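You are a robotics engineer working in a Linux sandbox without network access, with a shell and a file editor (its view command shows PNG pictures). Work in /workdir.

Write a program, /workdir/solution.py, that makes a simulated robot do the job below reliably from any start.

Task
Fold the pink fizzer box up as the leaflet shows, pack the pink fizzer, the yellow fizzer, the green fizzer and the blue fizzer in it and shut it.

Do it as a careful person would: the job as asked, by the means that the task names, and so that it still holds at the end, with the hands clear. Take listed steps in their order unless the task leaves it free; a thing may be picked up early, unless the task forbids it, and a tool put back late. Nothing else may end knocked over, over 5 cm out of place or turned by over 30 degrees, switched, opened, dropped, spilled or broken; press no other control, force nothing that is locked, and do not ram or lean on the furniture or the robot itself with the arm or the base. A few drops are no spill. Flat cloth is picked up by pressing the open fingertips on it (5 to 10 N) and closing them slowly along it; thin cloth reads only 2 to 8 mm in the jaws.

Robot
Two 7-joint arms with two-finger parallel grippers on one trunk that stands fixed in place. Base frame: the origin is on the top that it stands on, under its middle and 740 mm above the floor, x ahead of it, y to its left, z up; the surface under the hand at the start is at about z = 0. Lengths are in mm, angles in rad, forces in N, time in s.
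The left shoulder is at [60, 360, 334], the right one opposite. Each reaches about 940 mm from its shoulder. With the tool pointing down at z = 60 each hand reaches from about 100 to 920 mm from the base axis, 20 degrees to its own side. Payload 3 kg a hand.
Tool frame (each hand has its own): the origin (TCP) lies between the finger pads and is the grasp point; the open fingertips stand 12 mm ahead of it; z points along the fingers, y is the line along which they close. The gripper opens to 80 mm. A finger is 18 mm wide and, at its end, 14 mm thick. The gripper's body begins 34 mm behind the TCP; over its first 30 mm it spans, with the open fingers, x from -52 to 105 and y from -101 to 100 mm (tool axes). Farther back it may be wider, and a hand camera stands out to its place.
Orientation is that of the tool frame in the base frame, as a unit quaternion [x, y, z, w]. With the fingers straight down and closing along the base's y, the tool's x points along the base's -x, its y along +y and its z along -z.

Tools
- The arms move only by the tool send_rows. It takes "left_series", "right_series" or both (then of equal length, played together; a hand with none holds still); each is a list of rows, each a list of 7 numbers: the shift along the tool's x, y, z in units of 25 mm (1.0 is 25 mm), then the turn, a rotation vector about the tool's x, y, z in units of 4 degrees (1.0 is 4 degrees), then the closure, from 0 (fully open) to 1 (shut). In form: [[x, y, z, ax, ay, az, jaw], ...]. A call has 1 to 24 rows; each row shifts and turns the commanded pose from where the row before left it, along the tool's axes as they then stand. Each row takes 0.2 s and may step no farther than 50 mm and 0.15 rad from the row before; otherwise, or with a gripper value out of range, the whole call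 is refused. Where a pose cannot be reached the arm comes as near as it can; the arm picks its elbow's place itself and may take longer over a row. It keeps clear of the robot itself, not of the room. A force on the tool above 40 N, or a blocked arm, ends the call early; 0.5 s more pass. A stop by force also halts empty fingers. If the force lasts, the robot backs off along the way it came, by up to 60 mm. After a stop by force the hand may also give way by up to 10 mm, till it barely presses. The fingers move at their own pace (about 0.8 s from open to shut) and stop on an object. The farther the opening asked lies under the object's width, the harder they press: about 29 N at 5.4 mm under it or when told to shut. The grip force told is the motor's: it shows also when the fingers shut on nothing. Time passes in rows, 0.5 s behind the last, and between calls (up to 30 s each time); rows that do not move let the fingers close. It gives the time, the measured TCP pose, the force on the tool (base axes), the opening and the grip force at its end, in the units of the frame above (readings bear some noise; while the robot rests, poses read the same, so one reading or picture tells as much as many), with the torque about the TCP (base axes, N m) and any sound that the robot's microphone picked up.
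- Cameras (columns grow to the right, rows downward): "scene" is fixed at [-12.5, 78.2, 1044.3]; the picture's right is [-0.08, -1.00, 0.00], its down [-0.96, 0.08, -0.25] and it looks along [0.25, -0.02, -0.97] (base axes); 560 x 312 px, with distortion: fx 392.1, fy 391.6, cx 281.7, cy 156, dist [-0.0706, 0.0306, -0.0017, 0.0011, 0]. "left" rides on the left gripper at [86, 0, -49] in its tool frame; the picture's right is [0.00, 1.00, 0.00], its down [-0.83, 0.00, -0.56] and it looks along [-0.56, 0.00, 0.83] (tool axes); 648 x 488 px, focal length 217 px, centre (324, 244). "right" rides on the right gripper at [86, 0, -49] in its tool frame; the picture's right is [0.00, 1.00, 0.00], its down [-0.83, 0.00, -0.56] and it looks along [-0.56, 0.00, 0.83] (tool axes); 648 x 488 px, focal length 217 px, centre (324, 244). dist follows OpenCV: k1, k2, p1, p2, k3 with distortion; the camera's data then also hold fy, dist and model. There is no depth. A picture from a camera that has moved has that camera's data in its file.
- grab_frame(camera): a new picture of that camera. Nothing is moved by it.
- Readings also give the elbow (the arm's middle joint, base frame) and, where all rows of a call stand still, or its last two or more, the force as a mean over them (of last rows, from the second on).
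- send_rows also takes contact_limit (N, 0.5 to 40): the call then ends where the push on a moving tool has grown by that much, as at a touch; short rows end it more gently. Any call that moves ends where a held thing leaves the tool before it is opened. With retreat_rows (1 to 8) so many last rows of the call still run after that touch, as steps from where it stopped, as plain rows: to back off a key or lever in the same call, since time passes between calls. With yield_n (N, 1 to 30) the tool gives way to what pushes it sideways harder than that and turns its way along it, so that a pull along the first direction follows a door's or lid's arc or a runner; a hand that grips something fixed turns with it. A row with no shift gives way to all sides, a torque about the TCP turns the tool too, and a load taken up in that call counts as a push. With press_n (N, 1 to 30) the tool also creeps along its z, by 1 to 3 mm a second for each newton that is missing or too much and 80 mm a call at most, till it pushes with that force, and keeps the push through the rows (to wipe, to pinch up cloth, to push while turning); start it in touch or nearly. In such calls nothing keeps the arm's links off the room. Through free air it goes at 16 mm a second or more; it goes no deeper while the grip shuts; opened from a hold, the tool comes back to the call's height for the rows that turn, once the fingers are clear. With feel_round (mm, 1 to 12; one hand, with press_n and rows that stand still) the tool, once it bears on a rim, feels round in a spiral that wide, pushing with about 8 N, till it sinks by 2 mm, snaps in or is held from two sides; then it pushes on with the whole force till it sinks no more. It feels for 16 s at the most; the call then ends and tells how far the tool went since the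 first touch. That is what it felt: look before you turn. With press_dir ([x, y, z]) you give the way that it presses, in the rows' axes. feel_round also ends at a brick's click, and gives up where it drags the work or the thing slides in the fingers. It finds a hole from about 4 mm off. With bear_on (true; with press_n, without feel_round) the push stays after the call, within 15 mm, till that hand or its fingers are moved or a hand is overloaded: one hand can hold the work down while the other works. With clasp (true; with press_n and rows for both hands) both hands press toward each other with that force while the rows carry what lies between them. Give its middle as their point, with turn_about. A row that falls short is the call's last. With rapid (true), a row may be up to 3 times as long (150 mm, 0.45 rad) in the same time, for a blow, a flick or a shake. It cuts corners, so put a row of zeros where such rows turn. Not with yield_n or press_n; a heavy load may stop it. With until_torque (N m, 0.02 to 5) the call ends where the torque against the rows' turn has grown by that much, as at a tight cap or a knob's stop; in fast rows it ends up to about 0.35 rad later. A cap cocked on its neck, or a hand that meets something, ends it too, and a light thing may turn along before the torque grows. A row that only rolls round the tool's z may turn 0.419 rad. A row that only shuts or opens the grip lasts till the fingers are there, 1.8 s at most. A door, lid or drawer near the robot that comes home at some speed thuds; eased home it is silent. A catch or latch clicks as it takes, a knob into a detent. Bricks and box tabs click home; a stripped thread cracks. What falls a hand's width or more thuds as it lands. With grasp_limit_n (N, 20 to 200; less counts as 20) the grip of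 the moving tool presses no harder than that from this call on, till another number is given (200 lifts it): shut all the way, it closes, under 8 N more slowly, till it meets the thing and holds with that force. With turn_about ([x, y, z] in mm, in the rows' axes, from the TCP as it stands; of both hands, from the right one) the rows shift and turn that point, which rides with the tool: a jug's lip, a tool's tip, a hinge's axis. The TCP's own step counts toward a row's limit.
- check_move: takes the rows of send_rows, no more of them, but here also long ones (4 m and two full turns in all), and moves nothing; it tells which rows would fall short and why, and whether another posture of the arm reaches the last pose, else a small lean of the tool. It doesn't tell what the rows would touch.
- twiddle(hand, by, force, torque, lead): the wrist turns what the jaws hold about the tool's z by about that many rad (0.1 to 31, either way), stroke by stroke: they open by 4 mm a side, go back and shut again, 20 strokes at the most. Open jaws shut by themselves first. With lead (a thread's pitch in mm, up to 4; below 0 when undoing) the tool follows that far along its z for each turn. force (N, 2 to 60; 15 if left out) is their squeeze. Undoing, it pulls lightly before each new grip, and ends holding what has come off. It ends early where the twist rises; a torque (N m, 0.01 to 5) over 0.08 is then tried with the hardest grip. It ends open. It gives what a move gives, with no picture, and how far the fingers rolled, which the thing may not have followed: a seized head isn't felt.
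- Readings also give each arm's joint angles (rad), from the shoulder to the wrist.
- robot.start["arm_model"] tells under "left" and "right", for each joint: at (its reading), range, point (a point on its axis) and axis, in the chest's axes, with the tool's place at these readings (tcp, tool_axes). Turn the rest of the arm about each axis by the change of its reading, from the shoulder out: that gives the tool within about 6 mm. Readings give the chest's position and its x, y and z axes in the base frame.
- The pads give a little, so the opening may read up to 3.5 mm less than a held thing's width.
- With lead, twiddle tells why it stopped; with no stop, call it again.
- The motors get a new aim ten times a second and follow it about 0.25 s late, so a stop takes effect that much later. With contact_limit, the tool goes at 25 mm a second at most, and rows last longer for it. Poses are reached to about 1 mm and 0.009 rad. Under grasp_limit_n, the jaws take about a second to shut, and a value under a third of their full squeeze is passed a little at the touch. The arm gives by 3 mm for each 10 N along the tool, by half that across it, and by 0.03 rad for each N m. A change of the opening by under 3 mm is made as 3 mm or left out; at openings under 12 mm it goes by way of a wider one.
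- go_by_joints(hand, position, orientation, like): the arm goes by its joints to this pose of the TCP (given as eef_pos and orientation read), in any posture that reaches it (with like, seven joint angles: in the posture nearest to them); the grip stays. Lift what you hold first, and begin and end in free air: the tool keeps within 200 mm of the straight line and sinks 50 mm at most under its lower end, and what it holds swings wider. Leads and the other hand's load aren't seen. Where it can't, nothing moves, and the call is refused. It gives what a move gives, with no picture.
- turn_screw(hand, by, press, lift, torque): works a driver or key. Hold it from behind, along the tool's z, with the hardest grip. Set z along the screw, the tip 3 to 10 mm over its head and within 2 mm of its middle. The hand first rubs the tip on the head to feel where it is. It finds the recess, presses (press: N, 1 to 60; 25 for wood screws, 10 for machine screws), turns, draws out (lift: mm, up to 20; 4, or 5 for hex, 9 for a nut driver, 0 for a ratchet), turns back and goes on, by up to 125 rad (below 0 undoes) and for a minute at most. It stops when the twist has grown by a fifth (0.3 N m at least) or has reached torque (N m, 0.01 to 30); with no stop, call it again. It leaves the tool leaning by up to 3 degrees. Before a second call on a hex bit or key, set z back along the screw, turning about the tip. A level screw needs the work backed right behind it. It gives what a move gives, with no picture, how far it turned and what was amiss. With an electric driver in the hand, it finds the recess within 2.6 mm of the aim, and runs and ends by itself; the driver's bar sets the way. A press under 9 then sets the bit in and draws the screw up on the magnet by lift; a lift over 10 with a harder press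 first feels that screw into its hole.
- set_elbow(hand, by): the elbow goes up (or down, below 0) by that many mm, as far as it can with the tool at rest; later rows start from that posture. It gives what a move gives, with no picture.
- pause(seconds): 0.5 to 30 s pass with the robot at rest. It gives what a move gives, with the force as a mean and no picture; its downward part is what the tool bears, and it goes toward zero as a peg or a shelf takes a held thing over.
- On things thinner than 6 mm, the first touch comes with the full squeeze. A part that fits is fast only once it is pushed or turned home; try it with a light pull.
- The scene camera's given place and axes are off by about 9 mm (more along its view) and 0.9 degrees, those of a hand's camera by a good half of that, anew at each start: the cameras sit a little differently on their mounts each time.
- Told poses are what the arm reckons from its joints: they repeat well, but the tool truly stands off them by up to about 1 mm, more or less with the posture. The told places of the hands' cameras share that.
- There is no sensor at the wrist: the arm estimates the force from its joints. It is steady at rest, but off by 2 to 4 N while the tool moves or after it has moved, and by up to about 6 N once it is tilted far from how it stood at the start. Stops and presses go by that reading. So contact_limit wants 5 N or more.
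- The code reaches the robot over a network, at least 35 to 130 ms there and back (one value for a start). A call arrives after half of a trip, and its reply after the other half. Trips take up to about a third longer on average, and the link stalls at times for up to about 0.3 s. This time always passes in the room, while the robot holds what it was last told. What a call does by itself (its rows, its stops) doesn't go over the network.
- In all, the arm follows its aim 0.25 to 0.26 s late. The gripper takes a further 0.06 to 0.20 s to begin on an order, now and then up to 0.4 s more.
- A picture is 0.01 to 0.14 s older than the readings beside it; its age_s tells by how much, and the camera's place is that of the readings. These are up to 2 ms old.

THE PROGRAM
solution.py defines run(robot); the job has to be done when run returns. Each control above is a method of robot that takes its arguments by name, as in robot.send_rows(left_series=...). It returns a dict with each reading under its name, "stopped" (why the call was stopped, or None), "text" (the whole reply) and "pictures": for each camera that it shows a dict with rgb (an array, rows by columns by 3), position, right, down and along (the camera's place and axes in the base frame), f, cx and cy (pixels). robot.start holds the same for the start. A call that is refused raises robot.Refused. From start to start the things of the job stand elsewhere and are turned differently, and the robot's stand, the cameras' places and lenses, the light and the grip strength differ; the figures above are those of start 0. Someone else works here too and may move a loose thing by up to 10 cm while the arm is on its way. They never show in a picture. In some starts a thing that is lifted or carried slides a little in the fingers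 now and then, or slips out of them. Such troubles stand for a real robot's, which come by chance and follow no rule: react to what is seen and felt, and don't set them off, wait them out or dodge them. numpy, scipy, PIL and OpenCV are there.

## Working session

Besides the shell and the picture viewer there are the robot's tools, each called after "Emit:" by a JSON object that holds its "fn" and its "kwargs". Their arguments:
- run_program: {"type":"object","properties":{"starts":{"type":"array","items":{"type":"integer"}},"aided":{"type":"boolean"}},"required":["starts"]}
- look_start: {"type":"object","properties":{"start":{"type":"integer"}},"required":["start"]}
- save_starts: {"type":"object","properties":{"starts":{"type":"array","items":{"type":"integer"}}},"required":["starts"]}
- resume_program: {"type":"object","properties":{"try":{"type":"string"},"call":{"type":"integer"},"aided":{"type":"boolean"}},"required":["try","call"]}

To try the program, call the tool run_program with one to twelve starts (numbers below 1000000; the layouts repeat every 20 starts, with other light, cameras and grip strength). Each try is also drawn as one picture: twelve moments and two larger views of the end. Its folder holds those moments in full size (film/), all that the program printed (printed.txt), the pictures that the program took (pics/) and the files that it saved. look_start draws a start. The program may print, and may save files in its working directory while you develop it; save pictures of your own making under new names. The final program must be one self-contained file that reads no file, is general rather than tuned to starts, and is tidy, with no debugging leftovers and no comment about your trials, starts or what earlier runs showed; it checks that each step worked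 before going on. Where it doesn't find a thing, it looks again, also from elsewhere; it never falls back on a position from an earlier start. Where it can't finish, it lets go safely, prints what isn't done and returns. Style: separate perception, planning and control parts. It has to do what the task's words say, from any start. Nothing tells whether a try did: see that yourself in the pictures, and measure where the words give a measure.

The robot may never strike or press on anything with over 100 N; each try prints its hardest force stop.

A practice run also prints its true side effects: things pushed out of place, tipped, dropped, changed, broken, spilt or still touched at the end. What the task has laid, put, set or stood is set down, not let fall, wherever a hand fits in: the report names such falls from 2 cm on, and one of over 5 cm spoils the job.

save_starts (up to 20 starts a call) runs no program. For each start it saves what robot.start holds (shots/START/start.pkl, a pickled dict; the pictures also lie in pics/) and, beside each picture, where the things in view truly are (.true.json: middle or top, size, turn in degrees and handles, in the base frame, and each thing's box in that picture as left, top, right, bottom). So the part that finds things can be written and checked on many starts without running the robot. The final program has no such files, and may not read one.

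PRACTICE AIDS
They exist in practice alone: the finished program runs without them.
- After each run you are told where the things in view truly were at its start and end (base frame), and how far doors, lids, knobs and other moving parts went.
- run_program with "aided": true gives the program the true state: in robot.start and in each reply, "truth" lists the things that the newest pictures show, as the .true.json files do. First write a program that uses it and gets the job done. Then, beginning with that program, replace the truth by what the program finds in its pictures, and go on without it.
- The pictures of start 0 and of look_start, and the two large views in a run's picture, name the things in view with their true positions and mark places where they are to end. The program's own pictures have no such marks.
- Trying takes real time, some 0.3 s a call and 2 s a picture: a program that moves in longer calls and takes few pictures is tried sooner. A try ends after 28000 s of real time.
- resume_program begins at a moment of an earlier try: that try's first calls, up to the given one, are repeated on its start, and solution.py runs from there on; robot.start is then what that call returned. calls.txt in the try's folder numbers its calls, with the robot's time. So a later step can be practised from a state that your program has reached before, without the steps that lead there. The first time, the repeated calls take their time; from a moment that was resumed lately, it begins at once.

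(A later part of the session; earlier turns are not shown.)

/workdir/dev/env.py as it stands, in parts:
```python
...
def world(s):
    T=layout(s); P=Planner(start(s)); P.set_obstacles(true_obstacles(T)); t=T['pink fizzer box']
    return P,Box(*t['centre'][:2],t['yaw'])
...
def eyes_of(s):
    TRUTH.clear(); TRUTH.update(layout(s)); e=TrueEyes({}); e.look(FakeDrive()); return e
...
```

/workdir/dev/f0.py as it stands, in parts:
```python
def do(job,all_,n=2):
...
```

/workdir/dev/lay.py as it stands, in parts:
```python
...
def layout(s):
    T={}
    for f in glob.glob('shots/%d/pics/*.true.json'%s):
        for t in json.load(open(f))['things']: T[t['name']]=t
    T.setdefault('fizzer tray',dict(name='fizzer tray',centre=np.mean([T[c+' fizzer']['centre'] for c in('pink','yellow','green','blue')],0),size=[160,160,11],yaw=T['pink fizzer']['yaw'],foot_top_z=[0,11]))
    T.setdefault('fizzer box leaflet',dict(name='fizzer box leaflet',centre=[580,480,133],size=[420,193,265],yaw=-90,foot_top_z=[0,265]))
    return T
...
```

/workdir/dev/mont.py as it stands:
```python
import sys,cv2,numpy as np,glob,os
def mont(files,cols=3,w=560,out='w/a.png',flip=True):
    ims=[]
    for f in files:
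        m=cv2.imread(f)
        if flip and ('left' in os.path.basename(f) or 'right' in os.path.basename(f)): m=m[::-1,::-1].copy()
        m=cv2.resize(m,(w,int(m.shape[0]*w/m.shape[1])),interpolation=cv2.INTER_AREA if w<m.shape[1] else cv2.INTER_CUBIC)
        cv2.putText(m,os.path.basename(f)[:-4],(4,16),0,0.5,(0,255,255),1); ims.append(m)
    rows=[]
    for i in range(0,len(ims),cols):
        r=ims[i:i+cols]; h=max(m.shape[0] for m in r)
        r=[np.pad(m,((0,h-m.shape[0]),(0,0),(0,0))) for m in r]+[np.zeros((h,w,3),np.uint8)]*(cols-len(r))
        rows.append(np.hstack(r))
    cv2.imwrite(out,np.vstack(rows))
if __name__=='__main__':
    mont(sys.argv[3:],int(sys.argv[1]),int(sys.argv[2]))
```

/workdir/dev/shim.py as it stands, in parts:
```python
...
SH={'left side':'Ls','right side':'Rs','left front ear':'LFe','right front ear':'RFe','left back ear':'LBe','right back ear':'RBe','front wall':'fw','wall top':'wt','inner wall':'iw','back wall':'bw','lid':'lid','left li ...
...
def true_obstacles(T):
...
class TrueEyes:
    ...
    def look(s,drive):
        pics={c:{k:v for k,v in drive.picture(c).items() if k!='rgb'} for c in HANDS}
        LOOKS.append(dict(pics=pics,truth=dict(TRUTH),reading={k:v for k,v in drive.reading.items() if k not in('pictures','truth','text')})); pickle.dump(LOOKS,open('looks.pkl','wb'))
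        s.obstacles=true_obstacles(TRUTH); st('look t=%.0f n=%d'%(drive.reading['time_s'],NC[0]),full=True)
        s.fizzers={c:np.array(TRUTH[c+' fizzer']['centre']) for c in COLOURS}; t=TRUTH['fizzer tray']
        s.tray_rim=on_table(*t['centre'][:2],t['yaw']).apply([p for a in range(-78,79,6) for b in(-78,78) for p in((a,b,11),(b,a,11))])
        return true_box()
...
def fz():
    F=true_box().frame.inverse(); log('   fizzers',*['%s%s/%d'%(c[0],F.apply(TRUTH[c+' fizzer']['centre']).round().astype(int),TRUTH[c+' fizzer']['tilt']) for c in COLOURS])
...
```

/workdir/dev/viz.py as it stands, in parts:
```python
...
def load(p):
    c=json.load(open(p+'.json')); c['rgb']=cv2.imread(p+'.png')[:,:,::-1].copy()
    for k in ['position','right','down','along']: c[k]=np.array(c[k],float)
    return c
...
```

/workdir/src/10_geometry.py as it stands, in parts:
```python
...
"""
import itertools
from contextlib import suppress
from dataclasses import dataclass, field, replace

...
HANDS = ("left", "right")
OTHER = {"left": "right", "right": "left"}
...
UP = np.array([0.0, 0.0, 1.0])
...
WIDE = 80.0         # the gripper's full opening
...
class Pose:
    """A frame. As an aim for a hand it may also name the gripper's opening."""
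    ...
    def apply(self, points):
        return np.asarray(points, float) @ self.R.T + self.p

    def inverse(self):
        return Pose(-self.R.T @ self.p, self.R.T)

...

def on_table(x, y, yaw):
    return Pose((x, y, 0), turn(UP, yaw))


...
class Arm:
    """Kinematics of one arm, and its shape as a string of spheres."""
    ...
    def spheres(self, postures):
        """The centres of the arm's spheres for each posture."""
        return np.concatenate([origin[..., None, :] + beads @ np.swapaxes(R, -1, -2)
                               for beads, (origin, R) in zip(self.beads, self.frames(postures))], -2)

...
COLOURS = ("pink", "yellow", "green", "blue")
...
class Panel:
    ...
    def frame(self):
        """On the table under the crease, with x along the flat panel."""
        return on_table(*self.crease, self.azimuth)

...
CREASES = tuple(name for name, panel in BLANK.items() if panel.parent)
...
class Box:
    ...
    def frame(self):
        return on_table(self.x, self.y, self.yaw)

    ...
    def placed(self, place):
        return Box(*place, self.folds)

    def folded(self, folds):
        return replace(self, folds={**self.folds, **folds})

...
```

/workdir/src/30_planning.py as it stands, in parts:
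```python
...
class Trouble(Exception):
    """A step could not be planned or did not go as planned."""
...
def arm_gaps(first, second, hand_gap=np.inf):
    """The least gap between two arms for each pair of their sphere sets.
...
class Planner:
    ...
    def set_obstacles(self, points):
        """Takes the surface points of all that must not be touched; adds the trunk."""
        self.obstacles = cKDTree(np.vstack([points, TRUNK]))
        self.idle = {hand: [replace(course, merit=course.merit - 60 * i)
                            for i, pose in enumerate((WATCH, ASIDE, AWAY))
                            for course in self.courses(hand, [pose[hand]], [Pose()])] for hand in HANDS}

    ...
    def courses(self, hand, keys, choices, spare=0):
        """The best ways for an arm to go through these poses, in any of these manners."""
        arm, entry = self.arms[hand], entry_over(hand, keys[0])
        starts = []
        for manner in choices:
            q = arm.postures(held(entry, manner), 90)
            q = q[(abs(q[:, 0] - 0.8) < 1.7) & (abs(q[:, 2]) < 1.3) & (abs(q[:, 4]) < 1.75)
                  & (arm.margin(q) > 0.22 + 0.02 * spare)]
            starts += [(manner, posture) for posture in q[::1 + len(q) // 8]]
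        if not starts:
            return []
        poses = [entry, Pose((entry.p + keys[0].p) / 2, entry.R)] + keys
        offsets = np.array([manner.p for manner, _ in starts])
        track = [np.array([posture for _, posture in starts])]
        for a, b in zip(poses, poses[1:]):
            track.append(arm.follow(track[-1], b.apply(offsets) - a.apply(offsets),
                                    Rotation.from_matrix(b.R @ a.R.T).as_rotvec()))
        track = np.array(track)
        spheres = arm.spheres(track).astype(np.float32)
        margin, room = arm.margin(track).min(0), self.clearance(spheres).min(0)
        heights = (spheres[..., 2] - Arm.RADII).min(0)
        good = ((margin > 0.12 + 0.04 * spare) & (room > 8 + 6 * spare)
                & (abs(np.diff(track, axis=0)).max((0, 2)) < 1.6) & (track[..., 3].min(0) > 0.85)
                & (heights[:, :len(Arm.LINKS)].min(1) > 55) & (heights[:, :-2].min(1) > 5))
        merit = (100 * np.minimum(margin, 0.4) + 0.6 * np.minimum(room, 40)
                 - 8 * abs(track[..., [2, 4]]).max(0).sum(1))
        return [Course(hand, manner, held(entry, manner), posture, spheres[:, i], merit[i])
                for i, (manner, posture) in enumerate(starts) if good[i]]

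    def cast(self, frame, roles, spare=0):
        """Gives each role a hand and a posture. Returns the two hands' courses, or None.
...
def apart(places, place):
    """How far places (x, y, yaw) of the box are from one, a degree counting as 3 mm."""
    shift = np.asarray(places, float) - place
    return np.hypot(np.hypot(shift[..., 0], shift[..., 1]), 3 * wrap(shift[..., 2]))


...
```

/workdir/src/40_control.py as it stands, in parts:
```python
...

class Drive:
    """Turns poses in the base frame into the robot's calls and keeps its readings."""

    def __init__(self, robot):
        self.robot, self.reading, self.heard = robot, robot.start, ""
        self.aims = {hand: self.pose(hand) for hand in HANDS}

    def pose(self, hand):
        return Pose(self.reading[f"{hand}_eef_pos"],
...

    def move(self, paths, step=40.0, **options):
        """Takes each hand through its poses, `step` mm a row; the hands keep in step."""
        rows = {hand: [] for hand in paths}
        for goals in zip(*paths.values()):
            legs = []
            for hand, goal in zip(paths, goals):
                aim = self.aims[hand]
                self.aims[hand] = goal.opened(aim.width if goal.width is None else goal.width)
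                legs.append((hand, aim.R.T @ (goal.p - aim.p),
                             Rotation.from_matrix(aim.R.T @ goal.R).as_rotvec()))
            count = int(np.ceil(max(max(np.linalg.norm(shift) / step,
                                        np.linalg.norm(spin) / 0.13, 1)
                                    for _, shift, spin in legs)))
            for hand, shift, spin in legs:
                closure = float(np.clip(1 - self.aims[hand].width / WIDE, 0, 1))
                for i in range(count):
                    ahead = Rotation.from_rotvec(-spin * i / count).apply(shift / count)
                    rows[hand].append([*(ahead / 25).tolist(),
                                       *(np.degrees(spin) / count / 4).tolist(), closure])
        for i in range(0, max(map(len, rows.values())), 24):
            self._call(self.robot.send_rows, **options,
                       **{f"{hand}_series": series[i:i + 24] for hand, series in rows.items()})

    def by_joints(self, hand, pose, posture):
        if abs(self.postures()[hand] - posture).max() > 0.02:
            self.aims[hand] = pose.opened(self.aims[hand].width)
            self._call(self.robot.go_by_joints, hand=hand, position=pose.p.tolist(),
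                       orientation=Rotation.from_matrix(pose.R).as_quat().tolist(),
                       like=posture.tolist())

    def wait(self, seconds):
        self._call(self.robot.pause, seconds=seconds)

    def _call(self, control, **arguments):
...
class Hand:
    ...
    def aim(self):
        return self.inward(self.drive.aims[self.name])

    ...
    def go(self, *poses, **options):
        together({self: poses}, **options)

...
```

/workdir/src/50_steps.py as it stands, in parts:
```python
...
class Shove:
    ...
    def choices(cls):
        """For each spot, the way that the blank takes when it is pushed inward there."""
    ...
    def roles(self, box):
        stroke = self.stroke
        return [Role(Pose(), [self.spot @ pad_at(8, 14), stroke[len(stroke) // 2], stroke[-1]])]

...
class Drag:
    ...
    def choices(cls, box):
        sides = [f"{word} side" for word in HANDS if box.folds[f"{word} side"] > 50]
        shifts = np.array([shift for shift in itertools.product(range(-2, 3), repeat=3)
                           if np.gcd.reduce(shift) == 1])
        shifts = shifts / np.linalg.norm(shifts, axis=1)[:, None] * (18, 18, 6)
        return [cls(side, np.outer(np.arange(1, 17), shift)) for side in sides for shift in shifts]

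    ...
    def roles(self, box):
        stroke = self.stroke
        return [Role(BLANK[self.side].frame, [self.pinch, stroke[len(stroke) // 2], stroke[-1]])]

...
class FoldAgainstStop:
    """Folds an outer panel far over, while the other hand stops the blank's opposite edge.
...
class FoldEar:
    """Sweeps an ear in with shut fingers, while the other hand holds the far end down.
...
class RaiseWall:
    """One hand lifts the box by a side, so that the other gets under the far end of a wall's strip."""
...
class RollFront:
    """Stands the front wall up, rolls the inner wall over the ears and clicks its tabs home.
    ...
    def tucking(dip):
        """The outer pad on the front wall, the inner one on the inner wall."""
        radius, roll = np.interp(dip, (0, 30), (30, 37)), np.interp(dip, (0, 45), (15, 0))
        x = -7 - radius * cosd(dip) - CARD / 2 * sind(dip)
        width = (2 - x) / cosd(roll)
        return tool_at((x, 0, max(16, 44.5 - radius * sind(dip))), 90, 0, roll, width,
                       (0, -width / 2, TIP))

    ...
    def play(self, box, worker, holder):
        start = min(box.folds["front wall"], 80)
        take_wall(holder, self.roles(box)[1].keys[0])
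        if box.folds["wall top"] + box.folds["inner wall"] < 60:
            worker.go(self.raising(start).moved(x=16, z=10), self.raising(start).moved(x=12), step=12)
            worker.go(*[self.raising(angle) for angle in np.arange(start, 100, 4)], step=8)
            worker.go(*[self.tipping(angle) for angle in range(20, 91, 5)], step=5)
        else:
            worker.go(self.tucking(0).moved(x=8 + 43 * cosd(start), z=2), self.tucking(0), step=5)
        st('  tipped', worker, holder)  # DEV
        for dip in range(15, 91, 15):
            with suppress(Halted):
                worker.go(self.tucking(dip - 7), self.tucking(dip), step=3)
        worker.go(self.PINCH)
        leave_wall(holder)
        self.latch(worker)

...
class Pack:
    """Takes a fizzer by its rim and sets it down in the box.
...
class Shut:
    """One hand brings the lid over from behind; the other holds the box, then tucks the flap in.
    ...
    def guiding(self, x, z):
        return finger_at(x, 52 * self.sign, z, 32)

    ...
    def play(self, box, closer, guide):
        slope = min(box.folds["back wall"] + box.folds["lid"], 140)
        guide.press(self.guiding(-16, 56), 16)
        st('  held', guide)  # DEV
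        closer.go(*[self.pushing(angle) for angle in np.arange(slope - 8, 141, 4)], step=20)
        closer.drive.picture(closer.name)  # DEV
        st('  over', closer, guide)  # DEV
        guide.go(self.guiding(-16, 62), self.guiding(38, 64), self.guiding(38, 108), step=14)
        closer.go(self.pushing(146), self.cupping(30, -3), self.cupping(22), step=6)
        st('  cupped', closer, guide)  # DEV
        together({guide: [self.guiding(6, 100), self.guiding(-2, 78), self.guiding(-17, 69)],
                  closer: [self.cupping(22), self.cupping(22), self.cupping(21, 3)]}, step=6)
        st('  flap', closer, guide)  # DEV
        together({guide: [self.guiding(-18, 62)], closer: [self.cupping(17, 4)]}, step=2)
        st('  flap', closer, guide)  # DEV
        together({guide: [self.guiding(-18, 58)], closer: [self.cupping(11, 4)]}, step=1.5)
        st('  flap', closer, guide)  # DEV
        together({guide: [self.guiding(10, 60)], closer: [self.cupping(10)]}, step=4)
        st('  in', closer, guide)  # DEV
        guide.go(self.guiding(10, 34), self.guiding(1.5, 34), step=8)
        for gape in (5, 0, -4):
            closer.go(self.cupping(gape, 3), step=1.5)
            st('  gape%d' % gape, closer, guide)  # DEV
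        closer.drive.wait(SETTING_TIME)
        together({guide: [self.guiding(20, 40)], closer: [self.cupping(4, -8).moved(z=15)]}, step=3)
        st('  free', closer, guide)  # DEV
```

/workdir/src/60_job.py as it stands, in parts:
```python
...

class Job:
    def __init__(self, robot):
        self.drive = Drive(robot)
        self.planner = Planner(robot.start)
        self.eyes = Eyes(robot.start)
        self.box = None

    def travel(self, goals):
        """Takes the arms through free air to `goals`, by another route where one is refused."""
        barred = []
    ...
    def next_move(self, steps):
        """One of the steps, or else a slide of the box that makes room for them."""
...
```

```bash
cd /workdir && sh dev/lg | head -70
```

```text
look t=1011 n=2 fw=89 wt=86 iw=94 bw=40 lid=10 fl=60 Rs=89 RFe=90 RBe=89 Rw=94 Ls=90 LFe=90 LBe=90 Lw=91 box=347,-64,2/-168/0
== packing the pink fizzer 0.1s 
   cast ra
   gap 69 l m0.67 room inf r m0.47 room 66
  down r[331.4 332.5   9.1] w58 F[-1  1  0]
  gripped r[331.5 332.6   9.1] w43 F[-2  1  0]
  over r[323.1 -97.7  32.4] w43 F[1 2 0]
  set r[323.9 -98.    7.5] w43 F[-1 -2  7] box=347,-64,1/-168/0
look t=1049 n=22 box=347,-64,2/-168/0
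   fizzers p[28 28 12]/0 y[ -79 -467   13]/0 g[   8 -402   13]/0 b[  -3 -477   13]/0
== packing the yellow fizzer 0.0s 
   cast ra
   gap 64 l m0.71 room inf r m0.65 room 55
  down r[328.9 411.2  10.2] w58 F[-2  1  1]
  gripped r[329.1 411.2  10.2] w43 F[-2  1  1]
  over r[382.2 -85.1  31.6] w43 F[-1  0  0]
  set r[382.5 -84.4  10.3] w43 F[-3  2  5] box=347,-64,1/-168/0
look t=1085 n=42 box=347,-64,2/-168/0
   fizzers p[28 28 12]/0 y[-30  25  12]/0 g[   8 -402   13]/0 b[  -3 -477   13]/0
== packing the green fizzer 0.0s 
   cast ra
   gap 39 l m0.68 room inf r m0.55 room 45
  down r[256.  327.4   9.3] w58 F[-2 -1  0]
  gripped r[256.1 327.3   9.4] w43 F[-1 -1  0]
  over r[312.9 -49.2  32.1] w43 F[1 1 0]
  set r[313.  -48.9   7.6] w43 F[-1 -2 11] box=347,-64,1/-168/0
look t=1121 n=62 box=347,-64,2/-168/0
   fizzers p[28 28 12]/0 y[-30  25  12]/0 g[ 30 -22  12]/0 b[  -3 -477   13]/0
== packing the blue fizzer 0.2s 
   cast ra
   gap 46 l m0.69 room inf r m0.48 room 66
  down r[246.8 407.5  10.9] w58 F[-1  1  2]
  gripped r[246.6 407.5  11.1] w43 F[-1  1  2]
  over r[371.7 -36.4  32.5] w43 F[ 1 -1  1]
  set r[372.4 -35.3  11.5] w43 F[ 1 -1  5] box=347,-64,1/-168/0
look t=1158 n=82 box=347,-64,2/-168/0
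   fizzers p[28 28 12]/0 y[-30  27  12]/0 g[ 30 -22  12]/0 b[-35 -19  12]/0
```

```bash
cd /workdir; ls runs/099_start13/film runs/099_start13 | head -40; tail -28 runs/099_start13/calls.txt | cut -c1-250; ls runs/099_start13/pics | tail -12; cat dev/gaps.py
```

```text
runs/099_start13:
calls.pkl
calls.txt
film
film.png
log.txt
looks.pkl
pics
printed.txt
solution.py

runs/099_start13/film:
00_902s.png
01_951s.png
02_1002s.png
03_1119s.png
04_1178s.png
05_1243s.png
06_1312s.png
07_1383s.png
08_1457s.png
09_1615s.png
10_1702s.png
11_1757s.png
791 1682.7 s send_rows
792 1683.9 s go_by_joints
793 1684.0 s grab_frame
794 1684.1 s grab_frame
795 1687.1 s go_by_joints
796 1689.5 s go_by_joints
797 1691.5 s send_rows
798 1692.3 s send_rows
799 1694.1 s send_rows
800 1694.8 s send_rows
801 1702.3 s send_rows
802 1704.0 s send_rows
803 1704.1 s grab_frame
804 1706.4 s send_rows
805 1708.4 s send_rows
806 1711.6 s send_rows
807 1713.9 s send_rows
808 1715.5 s send_rows
809 1716.3 s send_rows
810 1717.1 s send_rows
811 1719.2 s send_rows
812 1721.8 s go_by_joints
813 1725.8 s go_by_joints
814 1725.9 s grab_frame
815 1726.0 s grab_frame
816 1756.6 s pause
817 1756.7 s grab_frame
818 1756.7 s grab_frame
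862_right.json
862_right.png
872_right.json
872_right.png
883_left.json
883_left.png
884_right.json
884_right.png
886_left.json
886_left.png
887_right.json
887_right.png
exec(open('dev/env.py').read())
d=glob.glob('runs/%s*'%sys.argv[1])[0]; s=int(d.split('start')[1])%20
P,b=world(s); C=pickle.load(open(d+'/calls.pkl','rb'))
np.set_printoptions(precision=2)
for i in range(int(sys.argv[2]),min(len(C),int(sys.argv[3]))):
    k,kw,q,p=C[i]; S={h:P.arms[h].spheres(q[h]) for h in HANDS}
    G=np.linalg.norm(S['left'][:,None]-S['right'],axis=2)-Arm.RADII[:,None]-Arm.RADII
    print(i,k,'gap %.0f'%G.min(),*np.unravel_index(G.argmin(),G.shape),*[(p[h][0].round().astype(int).tolist(),q[h].round(2).tolist()) for h in HANDS])
```

```bash
cd /workdir && cat > dev/t.py <<'E'
from env import *
P,b=world(13); C=pickle.load(open('runs/099_start13/calls.pkl','rb'))
for i in range(len(C)-10,len(C)):
    k,kw,q,p=C[i]; S={h:P.arms[h].spheres(q[h]) for h in HANDS}
    d=P.obstacles.query(S['left'])[0]-Arm.RADII
    print(i,k,'gap %.0f'%arm_gaps(*S.values()),'room',d.min().round(),d.argmin(),S['left'][d.argmin()],*[p[h][0].round().astype(int) for h in HANDS],q['left'].round(2).tolist())
E
cd dev; python3 t.py; cd ..; python3 dev/mont.py 2 640 runs/099_start13/film/10_1702s.png runs/099_start13/film/11_1757s.png
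```

```text
278 rows gap 79 room 44.0 26 [487.2  77.7 161.2] [415  44 110] [ 372 -128   66] [0.11, 0.24, 0.62, 2.51, 1.39, 0.28, -2.19]
279 rows gap 13 room 33.0 26 [488.1  23.3 122.1] [416 -10  72] [ 372 -126   65] [0.19, 0.47, 0.64, 2.35, 1.46, 0.13, -2.26]
280 rows gap 13 room 31.0 26 [488.3  20.  116.2] [417 -12  65] [ 372 -124   64] [-0.17, 0.68, 0.96, 2.46, 0.75, -0.13, -1.75]
281 rows gap 19 room 31.0 26 [487.2  20.7 113.5] [416 -12  62] [ 373 -123   64] [-0.18, 0.69, 0.94, 2.48, 0.56, -0.14, -1.58]
282 rows gap 18 room 31.0 26 [487.5  20.6 113.5] [416 -12  62] [ 373 -123   64] [-0.18, 0.69, 0.94, 2.48, 0.56, -0.14, -1.58]
283 rows gap 18 room 34.0 26 [488.3  20.8 125.6] [417 -12  74] [ 373 -122   74] [-0.2, 0.65, 0.96, 2.49, 0.56, -0.11, -1.57]
284 rows gap 57 room 58.0 2 [127.9 336.4 334.1] [441  13 250] [ 373 -122  249] [-1.24, 0.24, 1.93, 2.52, 0.55, 0.4, -1.37]
285 other gap 124 room 58.0 2 [127.9 336.3 334.1] [441  13 250] [ 400 -217  261] [-1.24, 0.24, 1.93, 2.52, 0.55, 0.4, -1.37]
286 other gap 131 room 59.0 2 [ 12.6 305.7 334.1] [350 127 261] [ 400 -217  261] [0.72, -0.34, 0.04, 2.6, -0.2, 1.07, -0.7]
287 other gap 132 room 59.0 2 [ 12.6 305.7 334.1] [350 127 262] [ 400 -217  261] [0.72, -0.34, 0.04, 2.6, -0.2, 1.07, -0.7]
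```

View /workdir/w/a.png

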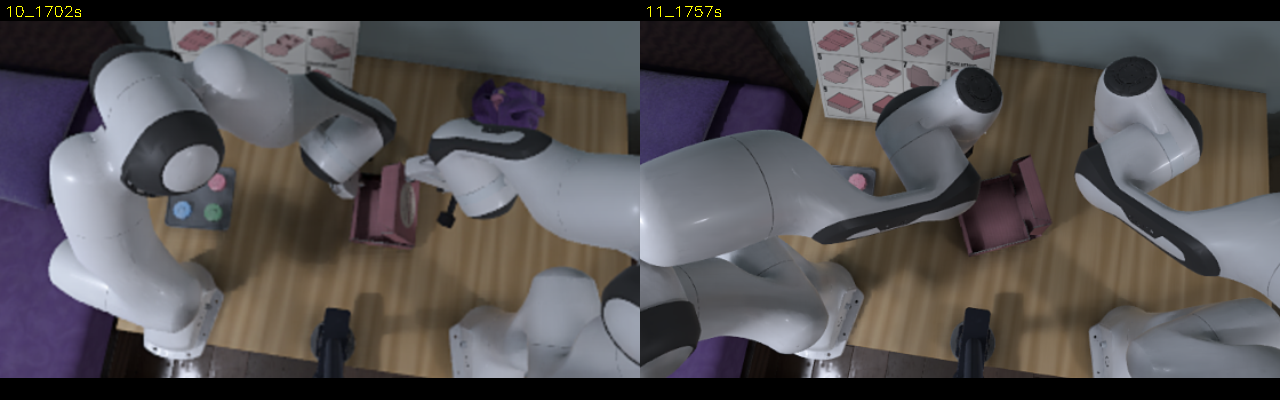

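```bash
cd /workdir && python3 dev/gaps.py 099_start13 273 285 | cut -c1-200; python3 - <<'E'
import pickle
print(len(pickle.load(open('/workdir/runs/096_start13/calls.pkl','rb'))))
E
python3 dev/gaps.py 096_start13 52 66 | cut -c1-200
```

```text
273 rows gap 289 18 32 ([417, -11, 60], [0.2, 0.51, 0.63, 2.33, 1.49, 0.13, -2.3]) ([376, -384, 90], [1.05, -1.15, -1.84, 2.8, -1.11, 0.83, 0.32])
274 rows gap 289 18 32 ([417, -11, 60], [0.2, 0.51, 0.63, 2.33, 1.49, 0.13, -2.3]) ([376, -384, 90], [1.05, -1.15, -1.84, 2.8, -1.11, 0.83, 0.32])
275 rows gap 71 18 18 ([416, -11, 60], [0.2, 0.51, 0.63, 2.33, 1.49, 0.13, -2.3]) ([373, -160, 115], [1.61, -0.06, -1.08, 2.8, 1.34, 0.41, -0.75])
276 rows gap 38 18 18 ([416, -10, 60], [0.2, 0.51, 0.63, 2.33, 1.49, 0.13, -2.3]) ([372, -136, 91], [1.62, 0.18, -1.01, 2.72, 1.6, 0.56, -0.88])
277 rows gap 88 18 18 ([415, 44, 110], [0.11, 0.24, 0.62, 2.52, 1.39, 0.28, -2.19]) ([372, -136, 90], [1.62, 0.18, -1.01, 2.72, 1.6, 0.56, -0.88])
278 rows gap 79 18 18 ([415, 44, 110], [0.11, 0.24, 0.62, 2.51, 1.39, 0.28, -2.19]) ([372, -128, 66], [1.61, 0.33, -0.95, 2.68, 1.72, 0.64, -0.92])
279 rows gap 13 18 18 ([416, -10, 72], [0.19, 0.47, 0.64, 2.35, 1.46, 0.13, -2.26]) ([372, -126, 65], [1.62, 0.34, -0.94, 2.67, 1.71, 0.62, -0.9])
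280 rows gap 13 18 18 ([417, -12, 65], [-0.17, 0.68, 0.96, 2.46, 0.75, -0.13, -1.75]) ([372, -124, 64], [1.65, 0.35, -0.93, 2.66, 1.66, 0.57, -0.82])
281 rows gap 19 18 18 ([416, -12, 62], [-0.18, 0.69, 0.94, 2.48, 0.56, -0.14, -1.58]) ([373, -123, 64], [1.66, 0.35, -0.92, 2.66, 1.62, 0.54, -0.76])
282 rows gap 18 18 18 ([416, -12, 62], [-0.18, 0.69, 0.94, 2.48, 0.56, -0.14, -1.58]) ([373, -123, 64], [1.66, 0.35, -0.92, 2.66, 1.62, 0.54, -0.76])
283 rows gap 18 18 18 ([417, -12, 74], [-0.2, 0.65, 0.96, 2.49, 0.56, -0.11, -1.57]) ([373, -122, 74], [1.68, 0.3, -0.95, 2.67, 1.56, 0.51, -0.72])
284 rows gap 57 40 32 ([441, 13, 250], [-1.24, 0.24, 1.93, 2.52, 0.55, 0.4, -1.37]) ([373, -122, 249], [1.04, -0.48, -0.5, 2.82, 0.17, 0.56, 0.41])
69
52 rows gap 57 18 18 ([430, 26, 60], [0.56, 0.4, 0.21, 2.35, 1.82, 0.26, -2.39]) ([409, -109, 95], [-0.39, 0.28, 0.94, 2.62, 1.0, 0.33, -0.65])
53 rows gap 100 18 18 ([418, 79, 111], [0.51, 0.16, 0.19, 2.56, 1.66, 0.31, -2.26]) ([410, -109, 95], [-0.39, 0.28, 0.94, 2.62, 1.0, 0.33, -0.65])
54 rows gap 89 18 18 ([418, 79, 111], [0.51, 0.16, 0.19, 2.56, 1.66, 0.31, -2.26]) ([408, -99, 66], [-0.29, 0.4, 0.86, 2.6, 0.96, 0.22, -0.64])
55 rows gap 31 18 18 ([430, 26, 72], [0.56, 0.37, 0.22, 2.37, 1.79, 0.24, -2.36]) ([407, -96, 65], [-0.24, 0.39, 0.84, 2.59, 0.94, 0.2, -0.59])
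56 rows gap 29 40 32 ([430, 25, 66], [0.57, 0.39, 0.21, 2.36, 1.83, 0.24, -2.4]) ([406, -93, 64], [-0.14, 0.37, 0.76, 2.6, 0.86, 0.18, -0.48])
57 rows gap 19 40 32 ([430, 25, 60], [0.57, 0.4, 0.21, 2.35, 1.85, 0.24, -2.43]) ([406, -90, 61], [0.07, 0.33, 0.58, 2.61, 0.69, 0.16, -0.27])
58 rows gap 42 40 32 ([424, 51, 64], [0.55, 0.35, 0.19, 2.42, 1.86, 0.27, -2.46]) ([406, -94, 59], [0.1, 0.33, 0.55, 2.61, 0.66, 0.16, -0.24])
59 rows gap 43 40 32 ([426, 44, 37], [0.57, 0.44, 0.17, 2.36, 1.95, 0.28, -2.56]) ([406, -94, 59], [0.1, 0.33, 0.55, 2.61, 0.66, 0.16, -0.24])
60 rows gap 32 40 32 ([425, 44, 38], [0.57, 0.44, 0.17, 2.36, 1.95, 0.28, -2.56]) ([405, -91, 56], [0.31, 0.31, 0.35, 2.61, 0.48, 0.18, -0.03])
61 rows gap 23 40 32 ([425, 44, 38], [0.57, 0.44, 0.17, 2.36, 1.94, 0.28, -2.56]) ([405, -89, 53], [0.52, 0.31, 0.16, 2.6, 0.3, 0.2, 0.16])
62 rows gap 18 40 32 ([426, 44, 38], [0.57, 0.44, 0.17, 2.36, 1.94, 0.28, -2.56]) ([405, -88, 52], [0.65, 0.31, 0.03, 2.59, 0.18, 0.22, 0.3])
63 other gap 17 40 32 ([426, 44, 38], [0.57, 0.44, 0.17, 2.36, 1.94, 0.28, -2.56]) ([405, -88, 52], [0.65, 0.31, 0.03, 2.59, 0.18, 0.22, 0.3])
64 rows gap 53 40 32 ([422, 61, 44], [0.55, 0.4, 0.16, 2.41, 1.94, 0.3, -2.57]) ([408, -100, 70], [0.36, 0.25, 0.28, 2.62, 0.46, 0.22, -0.02])
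65 rows gap 49 40 32 ([422, 61, 76], [0.54, 0.3, 0.18, 2.46, 1.82, 0.28, -2.42]) ([408, -100, 75], [0.37, 0.24, 0.28, 2.63, 0.46, 0.24, -0.01])
```

```bash
cd /workdir && cat runs/0[5-9]*/log.txt runs/1*/log.txt | grep -E "HALT|^   !" | sed -E 's/n=[0-9]+//; s/[-0-9.]+/N/g' | sort | uniq -c | sort -rn | head -24 | cut -c1-190; grep -n -B3 -A3 "  up " runs/090_start7/log.txt | sed -n 1,14p | cut -c1-150
```

```text
     19    ! left hand: row N (row N: the arm would meet the other arm; short by N mm and N rad)
     10    HALT out of reach
     10    HALT  out of reach
      9    HALT stopped in row N (right hand): the force on the tool passed its limit at N N (the readin
      6    HALT  stopped in row N (left hand): the held thing left the tool; the commanded pose is now the 
      5    HALT stopped in row N (left hand): the force on the tool passed its limit at N N (the readings
      5    ! heard: click, click
      4    HALT  stopped in row N (left hand): the force on the tool passed its limit at N N (the readings
      4    HALT  stopped in row N (left hand): the force on the tool passed its limit at N N (the reading
      3    HALT stopped in row N (left hand): the force on the tool passed its limit at N N (the reading
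      3    HALT  stopped in row N (right hand): the force on the tool passed its limit at N N (the reading
      3    HALT  stopped in row N (right hand): the force on the tool passed its limit at N N (the readin
      3    ! right hand: row N (row N: the arm would meet the other arm; short by N mm and N rad)
      3    ! right hand: row N (row N: joint N, N at its end (N is at the shoulder); short by N mm and N rad)
      2    HALT stopped in row N (left hand): the held thing left the tool; the commanded pose is now the 
      2    HALT stopped in row N (left hand): the arm was blocked (arm near the other arm); the commanded 
      2    ! right hand: row N (row N: the arm would meet the robot's body; short by N mm and N rad)
      2    ! right hand out of reach, approached as far as the arm can: row N (row N: the arm would mee
      2    ! left hand out of reach, approached as far as the arm can: row N (row N: the arm would meet
      1    HALT stopped in row N (right hand): the force on the tool passed its limit at N N (the reading
      1    HALT refused: it found no way there; nothing moved
      1    HALT  stopped in row N (left hand): the arm was blocked (hand on something outside); the command
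      1    HALT  refused: it found no way there; nothing moved
      1    ! right hand out of reach, approached as far as the arm can: row N (row N: joint N, N, N at 
3-   cast rc lc
4-   gap 70 l m0.68 room 58 r m0.46 room 95
5-  push -21 1.0 r[31.7 -1.   1.9] w80 F[28  1  5] box=326,-163,2/172/0
6:  up r[26.5 -1.6 20.8] w80 F[23  0  4] Ls=27 box=325,-164,2/172/0
7:  up r[22.4 -1.8 27.2] w80 F[18 -1  7] Ls=37
8-  prised Ls=14 box=336,-166,2/171/0
9-  half r[19.2 -0.5 26.6] w41 F[ 9  1 -2] l[89.9  0.5  1.2] w49 F[ 8 -2  6] Ls=50 box=328,-166,2/171/0
10-look t=49 n=28 Ls=22 box=333,-167,2/171/0
--
18-   cast lc rc
19-   gap 70 l m0.90 room inf r m0.58 room 81
20-  push -33 2.8 l[22.8  1.   1.5] w80 F[27  1  5] Ls=28 box=348,-191,2/178/0
21:  up l[18.1  0.8 19.9] w80 F[22  0  5] Rs=26
22:  up l[18.1  0.8 20. ] w80 F[22  0  5]
```

```bash
cd /workdir && python3 - <<'E'
s=open('src/40_control.py').read()
a=s.index('    def move(self, paths'); b=s.index('    def by_joints')
s=s[:a]+'''    def move(self, paths, step=40.0, despite=("blocked",), **options):
        """Takes each hand through its poses, `step` mm a row, and goes on `despite` some stops."""
        aims, restarts = self._subdivide(paths, step), 0
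        while aims:
            batch = [dict(self.aims)] + aims[:24]
            self.aims.update(batch[-1])
            try:
                self._call(self.robot.send_rows, **options,
                           **{f"{hand}_series": [row_between(a[hand], b[hand]) for a, b in zip(batch, batch[1:])]
                              for hand in paths})
                aims = aims[24:]
            except Halted as halt:
                row, restarts = re.match(r"stopped in row (\\d+)", str(halt)), restarts + 1
                if not row or restarts > 2 or not any(words in str(halt) for words in despite):
                    raise
                aims = self._subdivide({hand: [aim[hand] for aim in aims[int(row[1]) - 1:]]
                                        for hand in paths}, step)

    def _subdivide(self, paths, step):
        """The hands' aims row by row; they keep in step with each other."""
        aims = [self.aims]
        for goals in zip(*paths.values()):
            legs = [(hand, aims[-1][hand], goal, spin_between(aims[-1][hand], goal))
                    for hand, goal in zip(paths, goals)]
            count = int(np.ceil(max(max(np.linalg.norm(goal.p - start.p) / step, np.linalg.norm(spin) / 0.13, 1)
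                                    for _, start, goal, spin in legs) - 1e-6))
            for part in np.arange(1, count + 1) / count:
                aims.append({hand: Pose(start.p + part * (goal.p - start.p),
                                        Rotation.from_rotvec(part * spin).as_matrix() @ start.R,
                                        start.width if goal.width is None else goal.width)
                             for hand, start, goal, spin in legs})
        return aims[1:]

'''+s[b:]
s=s.replace('''class Drive:''','''def row_between(start, goal):
    """The row that takes a hand from one aim to the next."""
    return np.r_[(goal.p - start.p) @ start.R / 25, np.degrees(spin_between(start, goal)) @ start.R / 4,
                 np.clip(1 - goal.width / WIDE, 0, 1)].tolist()


class Drive:''',1)
open('src/40_control.py','w').write(s)
s=open('src/10_geometry.py').read()
s=s.replace("import itertools\n","import itertools\nimport re\n").replace('''def on_table(''','''def spin_between(start, goal):
    """The rotation vector, in rad, that turns one pose's axes into another's."""
    return Rotation.from_matrix(goal.R @ start.R.T).as_rotvec()


def on_table(''',1)
open('src/10_geometry.py','w').write(s)
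s=open('src/30_planning.py').read()
s=s.replace('''b.apply(offsets) - a.apply(offsets),
                                    Rotation.from_matrix(b.R @ a.R.T).as_rotvec()))''','''b.apply(offsets) - a.apply(offsets), spin_between(a, b)))''')
open('src/30_planning.py','w').write(s)
s=open('src/50_steps.py').read()
s=s.replace('''            with suppress(Halted):
                worker.go(self.tucking(dip - 7), self.tucking(dip), step=3)''','''            with suppress(Halted):
                worker.go(self.tucking(dip - 7), self.tucking(dip), step=3, despite=["left the tool"])''')
s=s.replace("self.guiding(-17, 69)","self.guiding(-14, 69)").replace("self.guiding(-18, 62)","self.guiding(-15, 62)").replace("self.guiding(-18, 58)","self.guiding(-14, 58)")
open('src/50_steps.py','w').write(s)
E
cat > dev/f2.py <<'E'
def run(robot):
    job=Job(robot); job.look(); do(job,[Shut(w) for w in HANDS],1); job.drive.wait(30); job.drive.wait(30); job.look(); fz()
E
tail -1 runs/100_start13/calls.txt; sh dev/rs f2 100_start13 578
```

```text
578 1158.2 s grab_frame
```

Emit:
{"fn": "resume_program", "kwargs": {"try": "100_start13", "call": 578, "aided": true}}

```text
start 13: the program ran to its end; ended at 1276 s after 34 calls; force stops 0; side effects: none; picture: runs/101_start13/film.png
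truly, at the start (base frame, mm): pink fizzer box middle [327.0, -59.0, 2.0], turned 171.0 degrees; pink fizzer middle [332.0, 333.0, 13.0], turned 94.0 degrees; pink fizzer box inside top [327.0, -61.0, 3.0], turned 171.0 degrees; yellow fizzer middle [327.0, 409.0, 13.0], turned 94.0 degrees; green fizzer middle [256.0, 328.0, 13.0], turned 94.0 degrees; blue fizzer middle [251.0, 404.0, 13.0], turned 94.0 degrees; fizzer box leaflet middle [599.0, 249.0, 133.0], turned -88.0 degrees; pink fizzer box left front ear middle [443.0, 22.0, 2.0], turned to -0.0 degrees (shut 90.0, open 0.0); pink fizzer box left side middle [429.0, -75.0, 2.0], turned to 0.0 degrees (shut 90.0, open 0.0); pink fizzer box inner wall middle [349.0, 84.0, 2.0], turned to 0.0 degrees (shut 90.0, open 0.0); pink fizzer box wall top middle [345.0, 60.0, 2.0], turned to -0.0 degrees (shut 90.0, open 0.0); pink fizzer box front wall middle [341.0, 35.0, 2.0], turned to -0.0 degrees (shut 90.0, open 0.0); fizzer tray middle [292.0, 368.0, 6.0], turned 94.0 degrees; pink fizzer box left back ear middle [414.0, -169.0, 2.0], turned to 0.0 degrees (shut 90.0, open 0.0); pink fizzer box right front ear middle [240.0, 53.0, 2.0], turned to -0.0 degrees (shut 90.0, open 0.0); pink fizzer box back wall middle [312.0, -154.0, 2.0], turned to -0.0 degrees (shut 90.0, open 0.0)
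truly, at the end (base frame, mm): pink fizzer box inside top [345.0, -65.0, 3.0], turned -168.0 degrees; pink fizzer box wall top middle [330.0, 6.0, 45.0], turned to 85.7 degrees (shut 90.0, open 0.0); pink fizzer box back wall middle [360.0, -137.0, 23.0], turned to 87.1 degrees (shut 90.0, open 0.0); pink fizzer box front wall middle [329.0, 9.0, 23.0], turned to 89.3 degrees (shut 90.0, open 0.0); pink fizzer box lid middle [346.0, -70.0, 44.0], turned to 93.5 degrees (shut 90.0, open 0.0); pink fizzer box inner wall middle [330.0, 2.0, 24.0], turned to 93.3 degrees (shut 90.0, open 0.0); pink fizzer box lid flap middle [331.0, -2.0, 26.0], turned to 86.0 degrees (shut 90.0, open 0.0); pink fizzer box left side middle [424.0, -46.0, 23.0], turned to 89.9 degrees (shut 90.0, open 0.0); pink fizzer box right lid wing middle [271.0, -84.0, 27.0], turned to 93.7 degrees (shut 90.0, open 0.0); pink fizzer box right side middle [265.0, -80.0, 23.0], turned to 89.4 degrees (shut 90.0, open 0.0); fizzer box leaflet middle [599.0, 249.0, 133.0], turned -88.0 degrees; purple t-shirt middle [626.0, -372.0, 31.0], its own corners (two of the hem, then the upper outer ends) [[594.0, -383.0, 9.0], [620.0, -390.0, 1.0], [684.0, -458.0, 1.0], [599.0, -272.0, 2.0]], the middle of its top edge [670.0, -355.0, 2.0], 21% lying open; fizzer tray middle [292.0, 368.0, 6.0], turned 94.0 degrees
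truly, parts that move: pink fizzer box left front ear turns from 90 (shut) to 0 (open) degrees: -0 at the start, -0 to -0 on the way, -0 at the end; pink fizzer box left side turns from 90 (shut) to 0 (open) degrees: 0 at the start, 0 to 90 on the way, 89.9 at the end; pink fizzer box inner wall turns from 90 (shut) to 0 (open) degrees: 0 at the start, 0 to 93.5 on the way, 93.3 at the end; pink fizzer box wall top turns from 90 (shut) to 0 (open) degrees: -0 at the start, -0 to 85.8 on the way, 85.7 at the end; pink fizzer box front wall turns from 90 (shut) to 0 (open) degrees: -0 at the start, -0 to 90.1 on the way, 89.3 at the end; pink fizzer box left back ear turns from 90 (shut) to 0 (open) degrees: 0 at the start, 0 to 90.3 on the way, 89.6 at the end; pink fizzer box right front ear turns from 90 (shut) to 0 (open) degrees: -0 at the start, -0 to -0 on the way, -0 at the end; pink fizzer box back wall turns from 90 (shut) to 0 (open) degrees: -0 at the start, -0 to 90.6 on the way, 87.1 at the end
```

```bash
cd /workdir && sh dev/lg | head -70
```

```text
look t=1158 n=2 fw=89 wt=86 iw=94 bw=40 lid=10 fl=60 Rs=89 RFe=90 RBe=89 Rw=94 Ls=90 LFe=90 LBe=90 Lw=91 box=347,-64,2/-168/0
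== shutting the lid 0.0s 
   cast rc la
   gap 265 l m0.63 room 31 r m0.44 room 59
  held l[-10.7 -99.3  49.9] w80 F[ 1  1 13]
  over r[-22.3  -0.4  84.9] w80 F[ 1 -3  1] l[-10.6 -99.3  49.9] w80 F[ 1  1 13] bw=91 lid=46
  cupped r[-32.4  -0.4  56.2] w80 F[ 1 -3  4] l[ 44.1 -99.  101.2] w80 F[ 3  0 -4] lid=64 box=345,-61,1/-166/0
  flap r[-34.4  -0.3  55. ] w80 F[ 4 -2 -2] l[ -6.8 -99.   62.5] w80 F[4 2 0] lid=70 fl=106 box=345,-65,2/-168/0
  flap r[-36.8   0.1  52.9] w80 F[ 4 -1  3] l[ -8.3 -98.7  55.2] w80 F[ 4  2 -1] lid=72 fl=114 box=344,-64,2/-167/0
  flap r[-38.6   0.5  50.2] w80 F[3 0 2] l[ -7.1 -99.2  50.9] w80 F[ 5  1 -2] lid=78 fl=119 box=345,-62,2/-168/0
  in r[-36.2  -0.4  48.4] w80 F[-1  1  3] l[ 16.4 -99.5  53.8] w80 F[ 1  1 -1] bw=86 lid=84 fl=91 box=344,-62,2/-168/0
  gape5 r[-38.1  -0.   45.1] w80 F[ 6 -1  0] l[  9.1 -98.9  26.8] w80 F[ 8  0 -2] bw=91 fl=95 box=345,-65,2/-168/0
  gape0 r[-39.1   0.1  41.9] w80 F[ 7 -1  2] l[  9.5 -98.9  26.7] w80 F[ 8  0 -2] lid=89 fl=91 box=345,-64,2/-168/0
  gape-4 r[-39.2   0.1  39.7] w80 F[ 7 -3  4] l[  9.5 -98.9  26.7] w80 F[ 8  0 -2] lid=92 fl=88
  free r[-29.   -0.7  58.6] w80 F[ 0 -1 -2] l[ 26.7 -99.3  34. ] w80 F[ 1  1 -3] bw=87 lid=94 fl=86 box=345,-63,2/-168/0
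look t=1213 n=29
look t=1276 n=34
   fizzers p[29 29 12]/0 y[-31  28  12]/0 g[ 30 -23  12]/0 b[-35 -20  12]/0
```

```bash
cd /workdir && python3 - <<'E'
s=open('src/60_job.py').read()
s=s.replace('''class Job:
''','''FOLDING = [
    [FoldAgainstStop(f"{word} side", f"{OTHER[word]} side", 148, 72) for word in HANDS],
    FoldEar.choices(),
    [RaiseWall("front wall", word) for word in HANDS],
    [RollFront(word) for word in HANDS],
    [FoldAgainstStop(f"{word} lid wing", f"{OTHER[word]} lid wing", 161, 87) for word in HANDS]
    + [FoldAgainstStop("lid flap", "front wall", 96, 35)],
    [RaiseWall("back wall", word) for word in HANDS],
]


class Job:
''',1)
open('src/60_job.py','w').write(s)
E
cat > dev/dry.py <<'E'
from env import *
import io,env
from multiprocessing import Pool
INFL=float(sys.argv[2]) if len(sys.argv)>2 else 0
def outcome(step,b,rng):
    f={}; n=0
    if hasattr(step,'way'):
        w=step.way[-1]; n=.08*apart(w,(0,0,0)) if isinstance(step,Shove) else 1
        b=b.placed((*b.frame.apply((*w[:2],0))[:2],b.yaw+w[2]))
    elif isinstance(step,FoldAgainstStop):
        full=b.folds[step.opposite]>=14; f={step.name:{148:80,161:92,96:60}[step.overfold] if full else 22}; n=8
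    elif isinstance(step,FoldEar): f={step.name:87}
    elif isinstance(step,RaiseWall): f={step.name:31} if step.front else {step.name:42,'lid':6}; n=2
    elif isinstance(step,RollFront): f={k:90 for k in CREASES if k in('front wall','wall top','inner wall') or 'side' in k}; n=3
    return b.placed(b.place+rng.normal(0,n,3)/(1,1,3)).folded(f)
def one(s):
    env.LOG=io.StringIO(); P,b=world(s); e=eyes_of(s); rng=np.random.default_rng(s)
    if INFL: O=true_obstacles(layout(s)); P.set_obstacles(np.vstack([O+INFL*np.array(d) for d in[(-1,0,0),(0,1,0),(0,-1,0),(0,0,.5)]]))
    job=Job.__new__(Job); job.planner,job.box,job.eyes=P,b,e; out=[]; T=time.time(); ns=0
    stages=[(lambda S=S:[x for x in S if x.due(job.box)]) for S in FOLDING]; todo=list(COLOURS); shut=[Shut(w) for w in HANDS]
    stages+=[lambda:todo and Pack.choices(e,P,job.box,todo[0]),lambda:shut]
    try:
        for due in stages:
            k=0
            while steps:=due():
                step=job.next_move(steps); k+=1
                if k>16: raise Trouble('LOOP')
                if hasattr(step,'way'): out.append('s' if isinstance(step,Shove) else 'd'); ns+=1
                else:
                    sp='' if P.cast(job.box.frame,step.roles(job.box),1) else '!'
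                    at='(%d,%d,%d)'%(job.box.x,job.box.y,job.box.yaw%360) if not out or len(out[-1])==1 else ''
                    out.append(at+SH.get(getattr(step,'name',''),type(step).__name__[:2])+sp+' ')
                if isinstance(step,Pack): e.fizzers[todo.pop(0)]=job.box.frame.apply(step.slot.p-8*UP)
                elif isinstance(step,Shut): shut.clear()
                else:
                    old=job.box; job.box=outcome(step,job.box,rng)
                    for c in COLOURS:
                        if c not in todo: e.fizzers[c]=(job.box.frame@old.frame.inverse()).apply(e.fizzers[c])
    except Trouble as t: out.append('FAIL at %s: %s %s'%(job.box.place,steps[0].title,str(t)[:8]))
    return '%2d %3.0fs n%d '%(s,time.time()-T,ns)+''.join(out)
with Pool(2) as p:
    for r in p.imap(one,eval(sys.argv[1])): print(r,flush=True)
E
cd dev; timeout 570 python3 dry.py "range(20)"
```

```text
 0 122s n14 ss(401,-161,125)Ls ss(372,-205,178)Rs d(317,-155,177)Ls RFe RBe LBe d(314,-145,188)LFe fw d(344,-165,175)Ro d(353,1,177)Lw Rw d(364,-55,189)fl d(338,22,164)Lw dd(341,-151,178)bw d(339,-69,193)Pa Pa Pa Pa d(313,-91,197)Sh 
 1  48s n13 s(291,-123,18)Rs ss(280,-122,353)Ls Rs RFe LBe d(342,-170,15)RBe d(344,-172,81)LFe d(342,-189,70)fw Ro dd(355,36,162)Lw Rw Lw d(368,-54,186)fl d(320,-153,184)bw d(347,-83,184)Pa Pa Pa Pa dd(325,-93,199)Sh 
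 2  60s n11 ss(297,-157,190)Ls s(300,-164,186)Rs Ls! RFe RBe LBe d(306,-137,190)LFe fw d(356,-169,176)Ro d(360,9,177)Lw fl d(350,49,163)Rw Lw dd(345,-145,178)bw d(342,-68,193)Pa Pa Pa Pa d(362,-51,185)Sh 
 3  76s n10 (323,-66,196)Ls ss(295,-215,180)Rs d(374,-163,161)Ls RFe LBe d(333,-145,188)RBe LFe fw d(356,-162,173)Ro d(367,-1,174)Lw Rw d(402,-1,188)fl d(364,17,169)Lw d(384,-124,166)bw Pa Pa Pa Pa d(346,-111,191)Sh 
 4  87s n17 (332,-112,158)Rs s(341,-120,169)Ls dddddddd(384,-185,287)Rs RBe LFe d(357,-89,255)RFe d(250,-61,236)LBe d(317,-105,182)fw d(361,-176,170)Ro d(382,-33,170)Lw Rw Lw d(365,-34,184)fl d(337,-121,176)bw Pa Pa Pa Pa d(336,-126,193)Sh 
 5 103s n14 ssss(338,-183,172)Ls s(318,-195,178)Rs Ls RFe LFe LBe d(297,-150,190)RBe fw d(345,-162,174)Ro d(290,-9,173)Lw Rw d(359,-16,187)fl d(337,37,170)Lw dd(335,-151,180)bw d(334,-73,192)Pa Pa Pa Pa d(317,-98,198)Sh 
 6 144s n17 s(341,-90,160)Rs s(319,-141,184)Ls dddd(310,-35,164)Rs LBe d(317,-140,194)RFe RBe LFe d(321,-156,183)fw d(349,-168,176)Ro d(359,-44,176)Lw d(354,-23,168)Rw d(330,-57,190)fl d(352,23,162)Lw d(304,-135,187)bw d(320,-82,187)Pa Pa Pa Pa dd(292,-94,189)Sh 
 7  83s n10 (337,-164,172)Ls s(321,-217,176)Rs Ls! RFe LFe LBe d(321,-139,186)RBe fw d(353,-167,176)Ro d(363,-2,175)Lw Rw d(365,-14,188)fl d(353,32,169)Lw dd(333,-143,179)bw d(333,-71,178)Pa Pa Pa Pa d(331,-103,199)Sh 
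 8  62s n13 s(283,-97,195)Ls s(299,-180,178)Rs Ls RFe LFe LBe d(318,-138,192)RBe fw d(353,-165,173)Ro d(377,-40,148)Rw d(358,-19,163)Lw d(334,-67,192)fl dd(258,-231,300)Rw dd(329,-153,183)bw d(325,-76,183)Pa Pa Pa Pa d(305,-100,191)Sh 
 9 117s n18 (286,-79,140)Rs ss(326,-150,181)Ls dddd(390,-122,107)Rs RBe LFe d(454,-158,143)LBe d(308,-134,188)RFe fw d(354,-171,175)Ro d(368,-43,153)Rw d(375,-15,156)Lw d(430,-112,106)fl dddd(328,48,163)Rw d(344,-98,184)bw Pa Pa Pa Pa d(354,-184,185)Sh 
```

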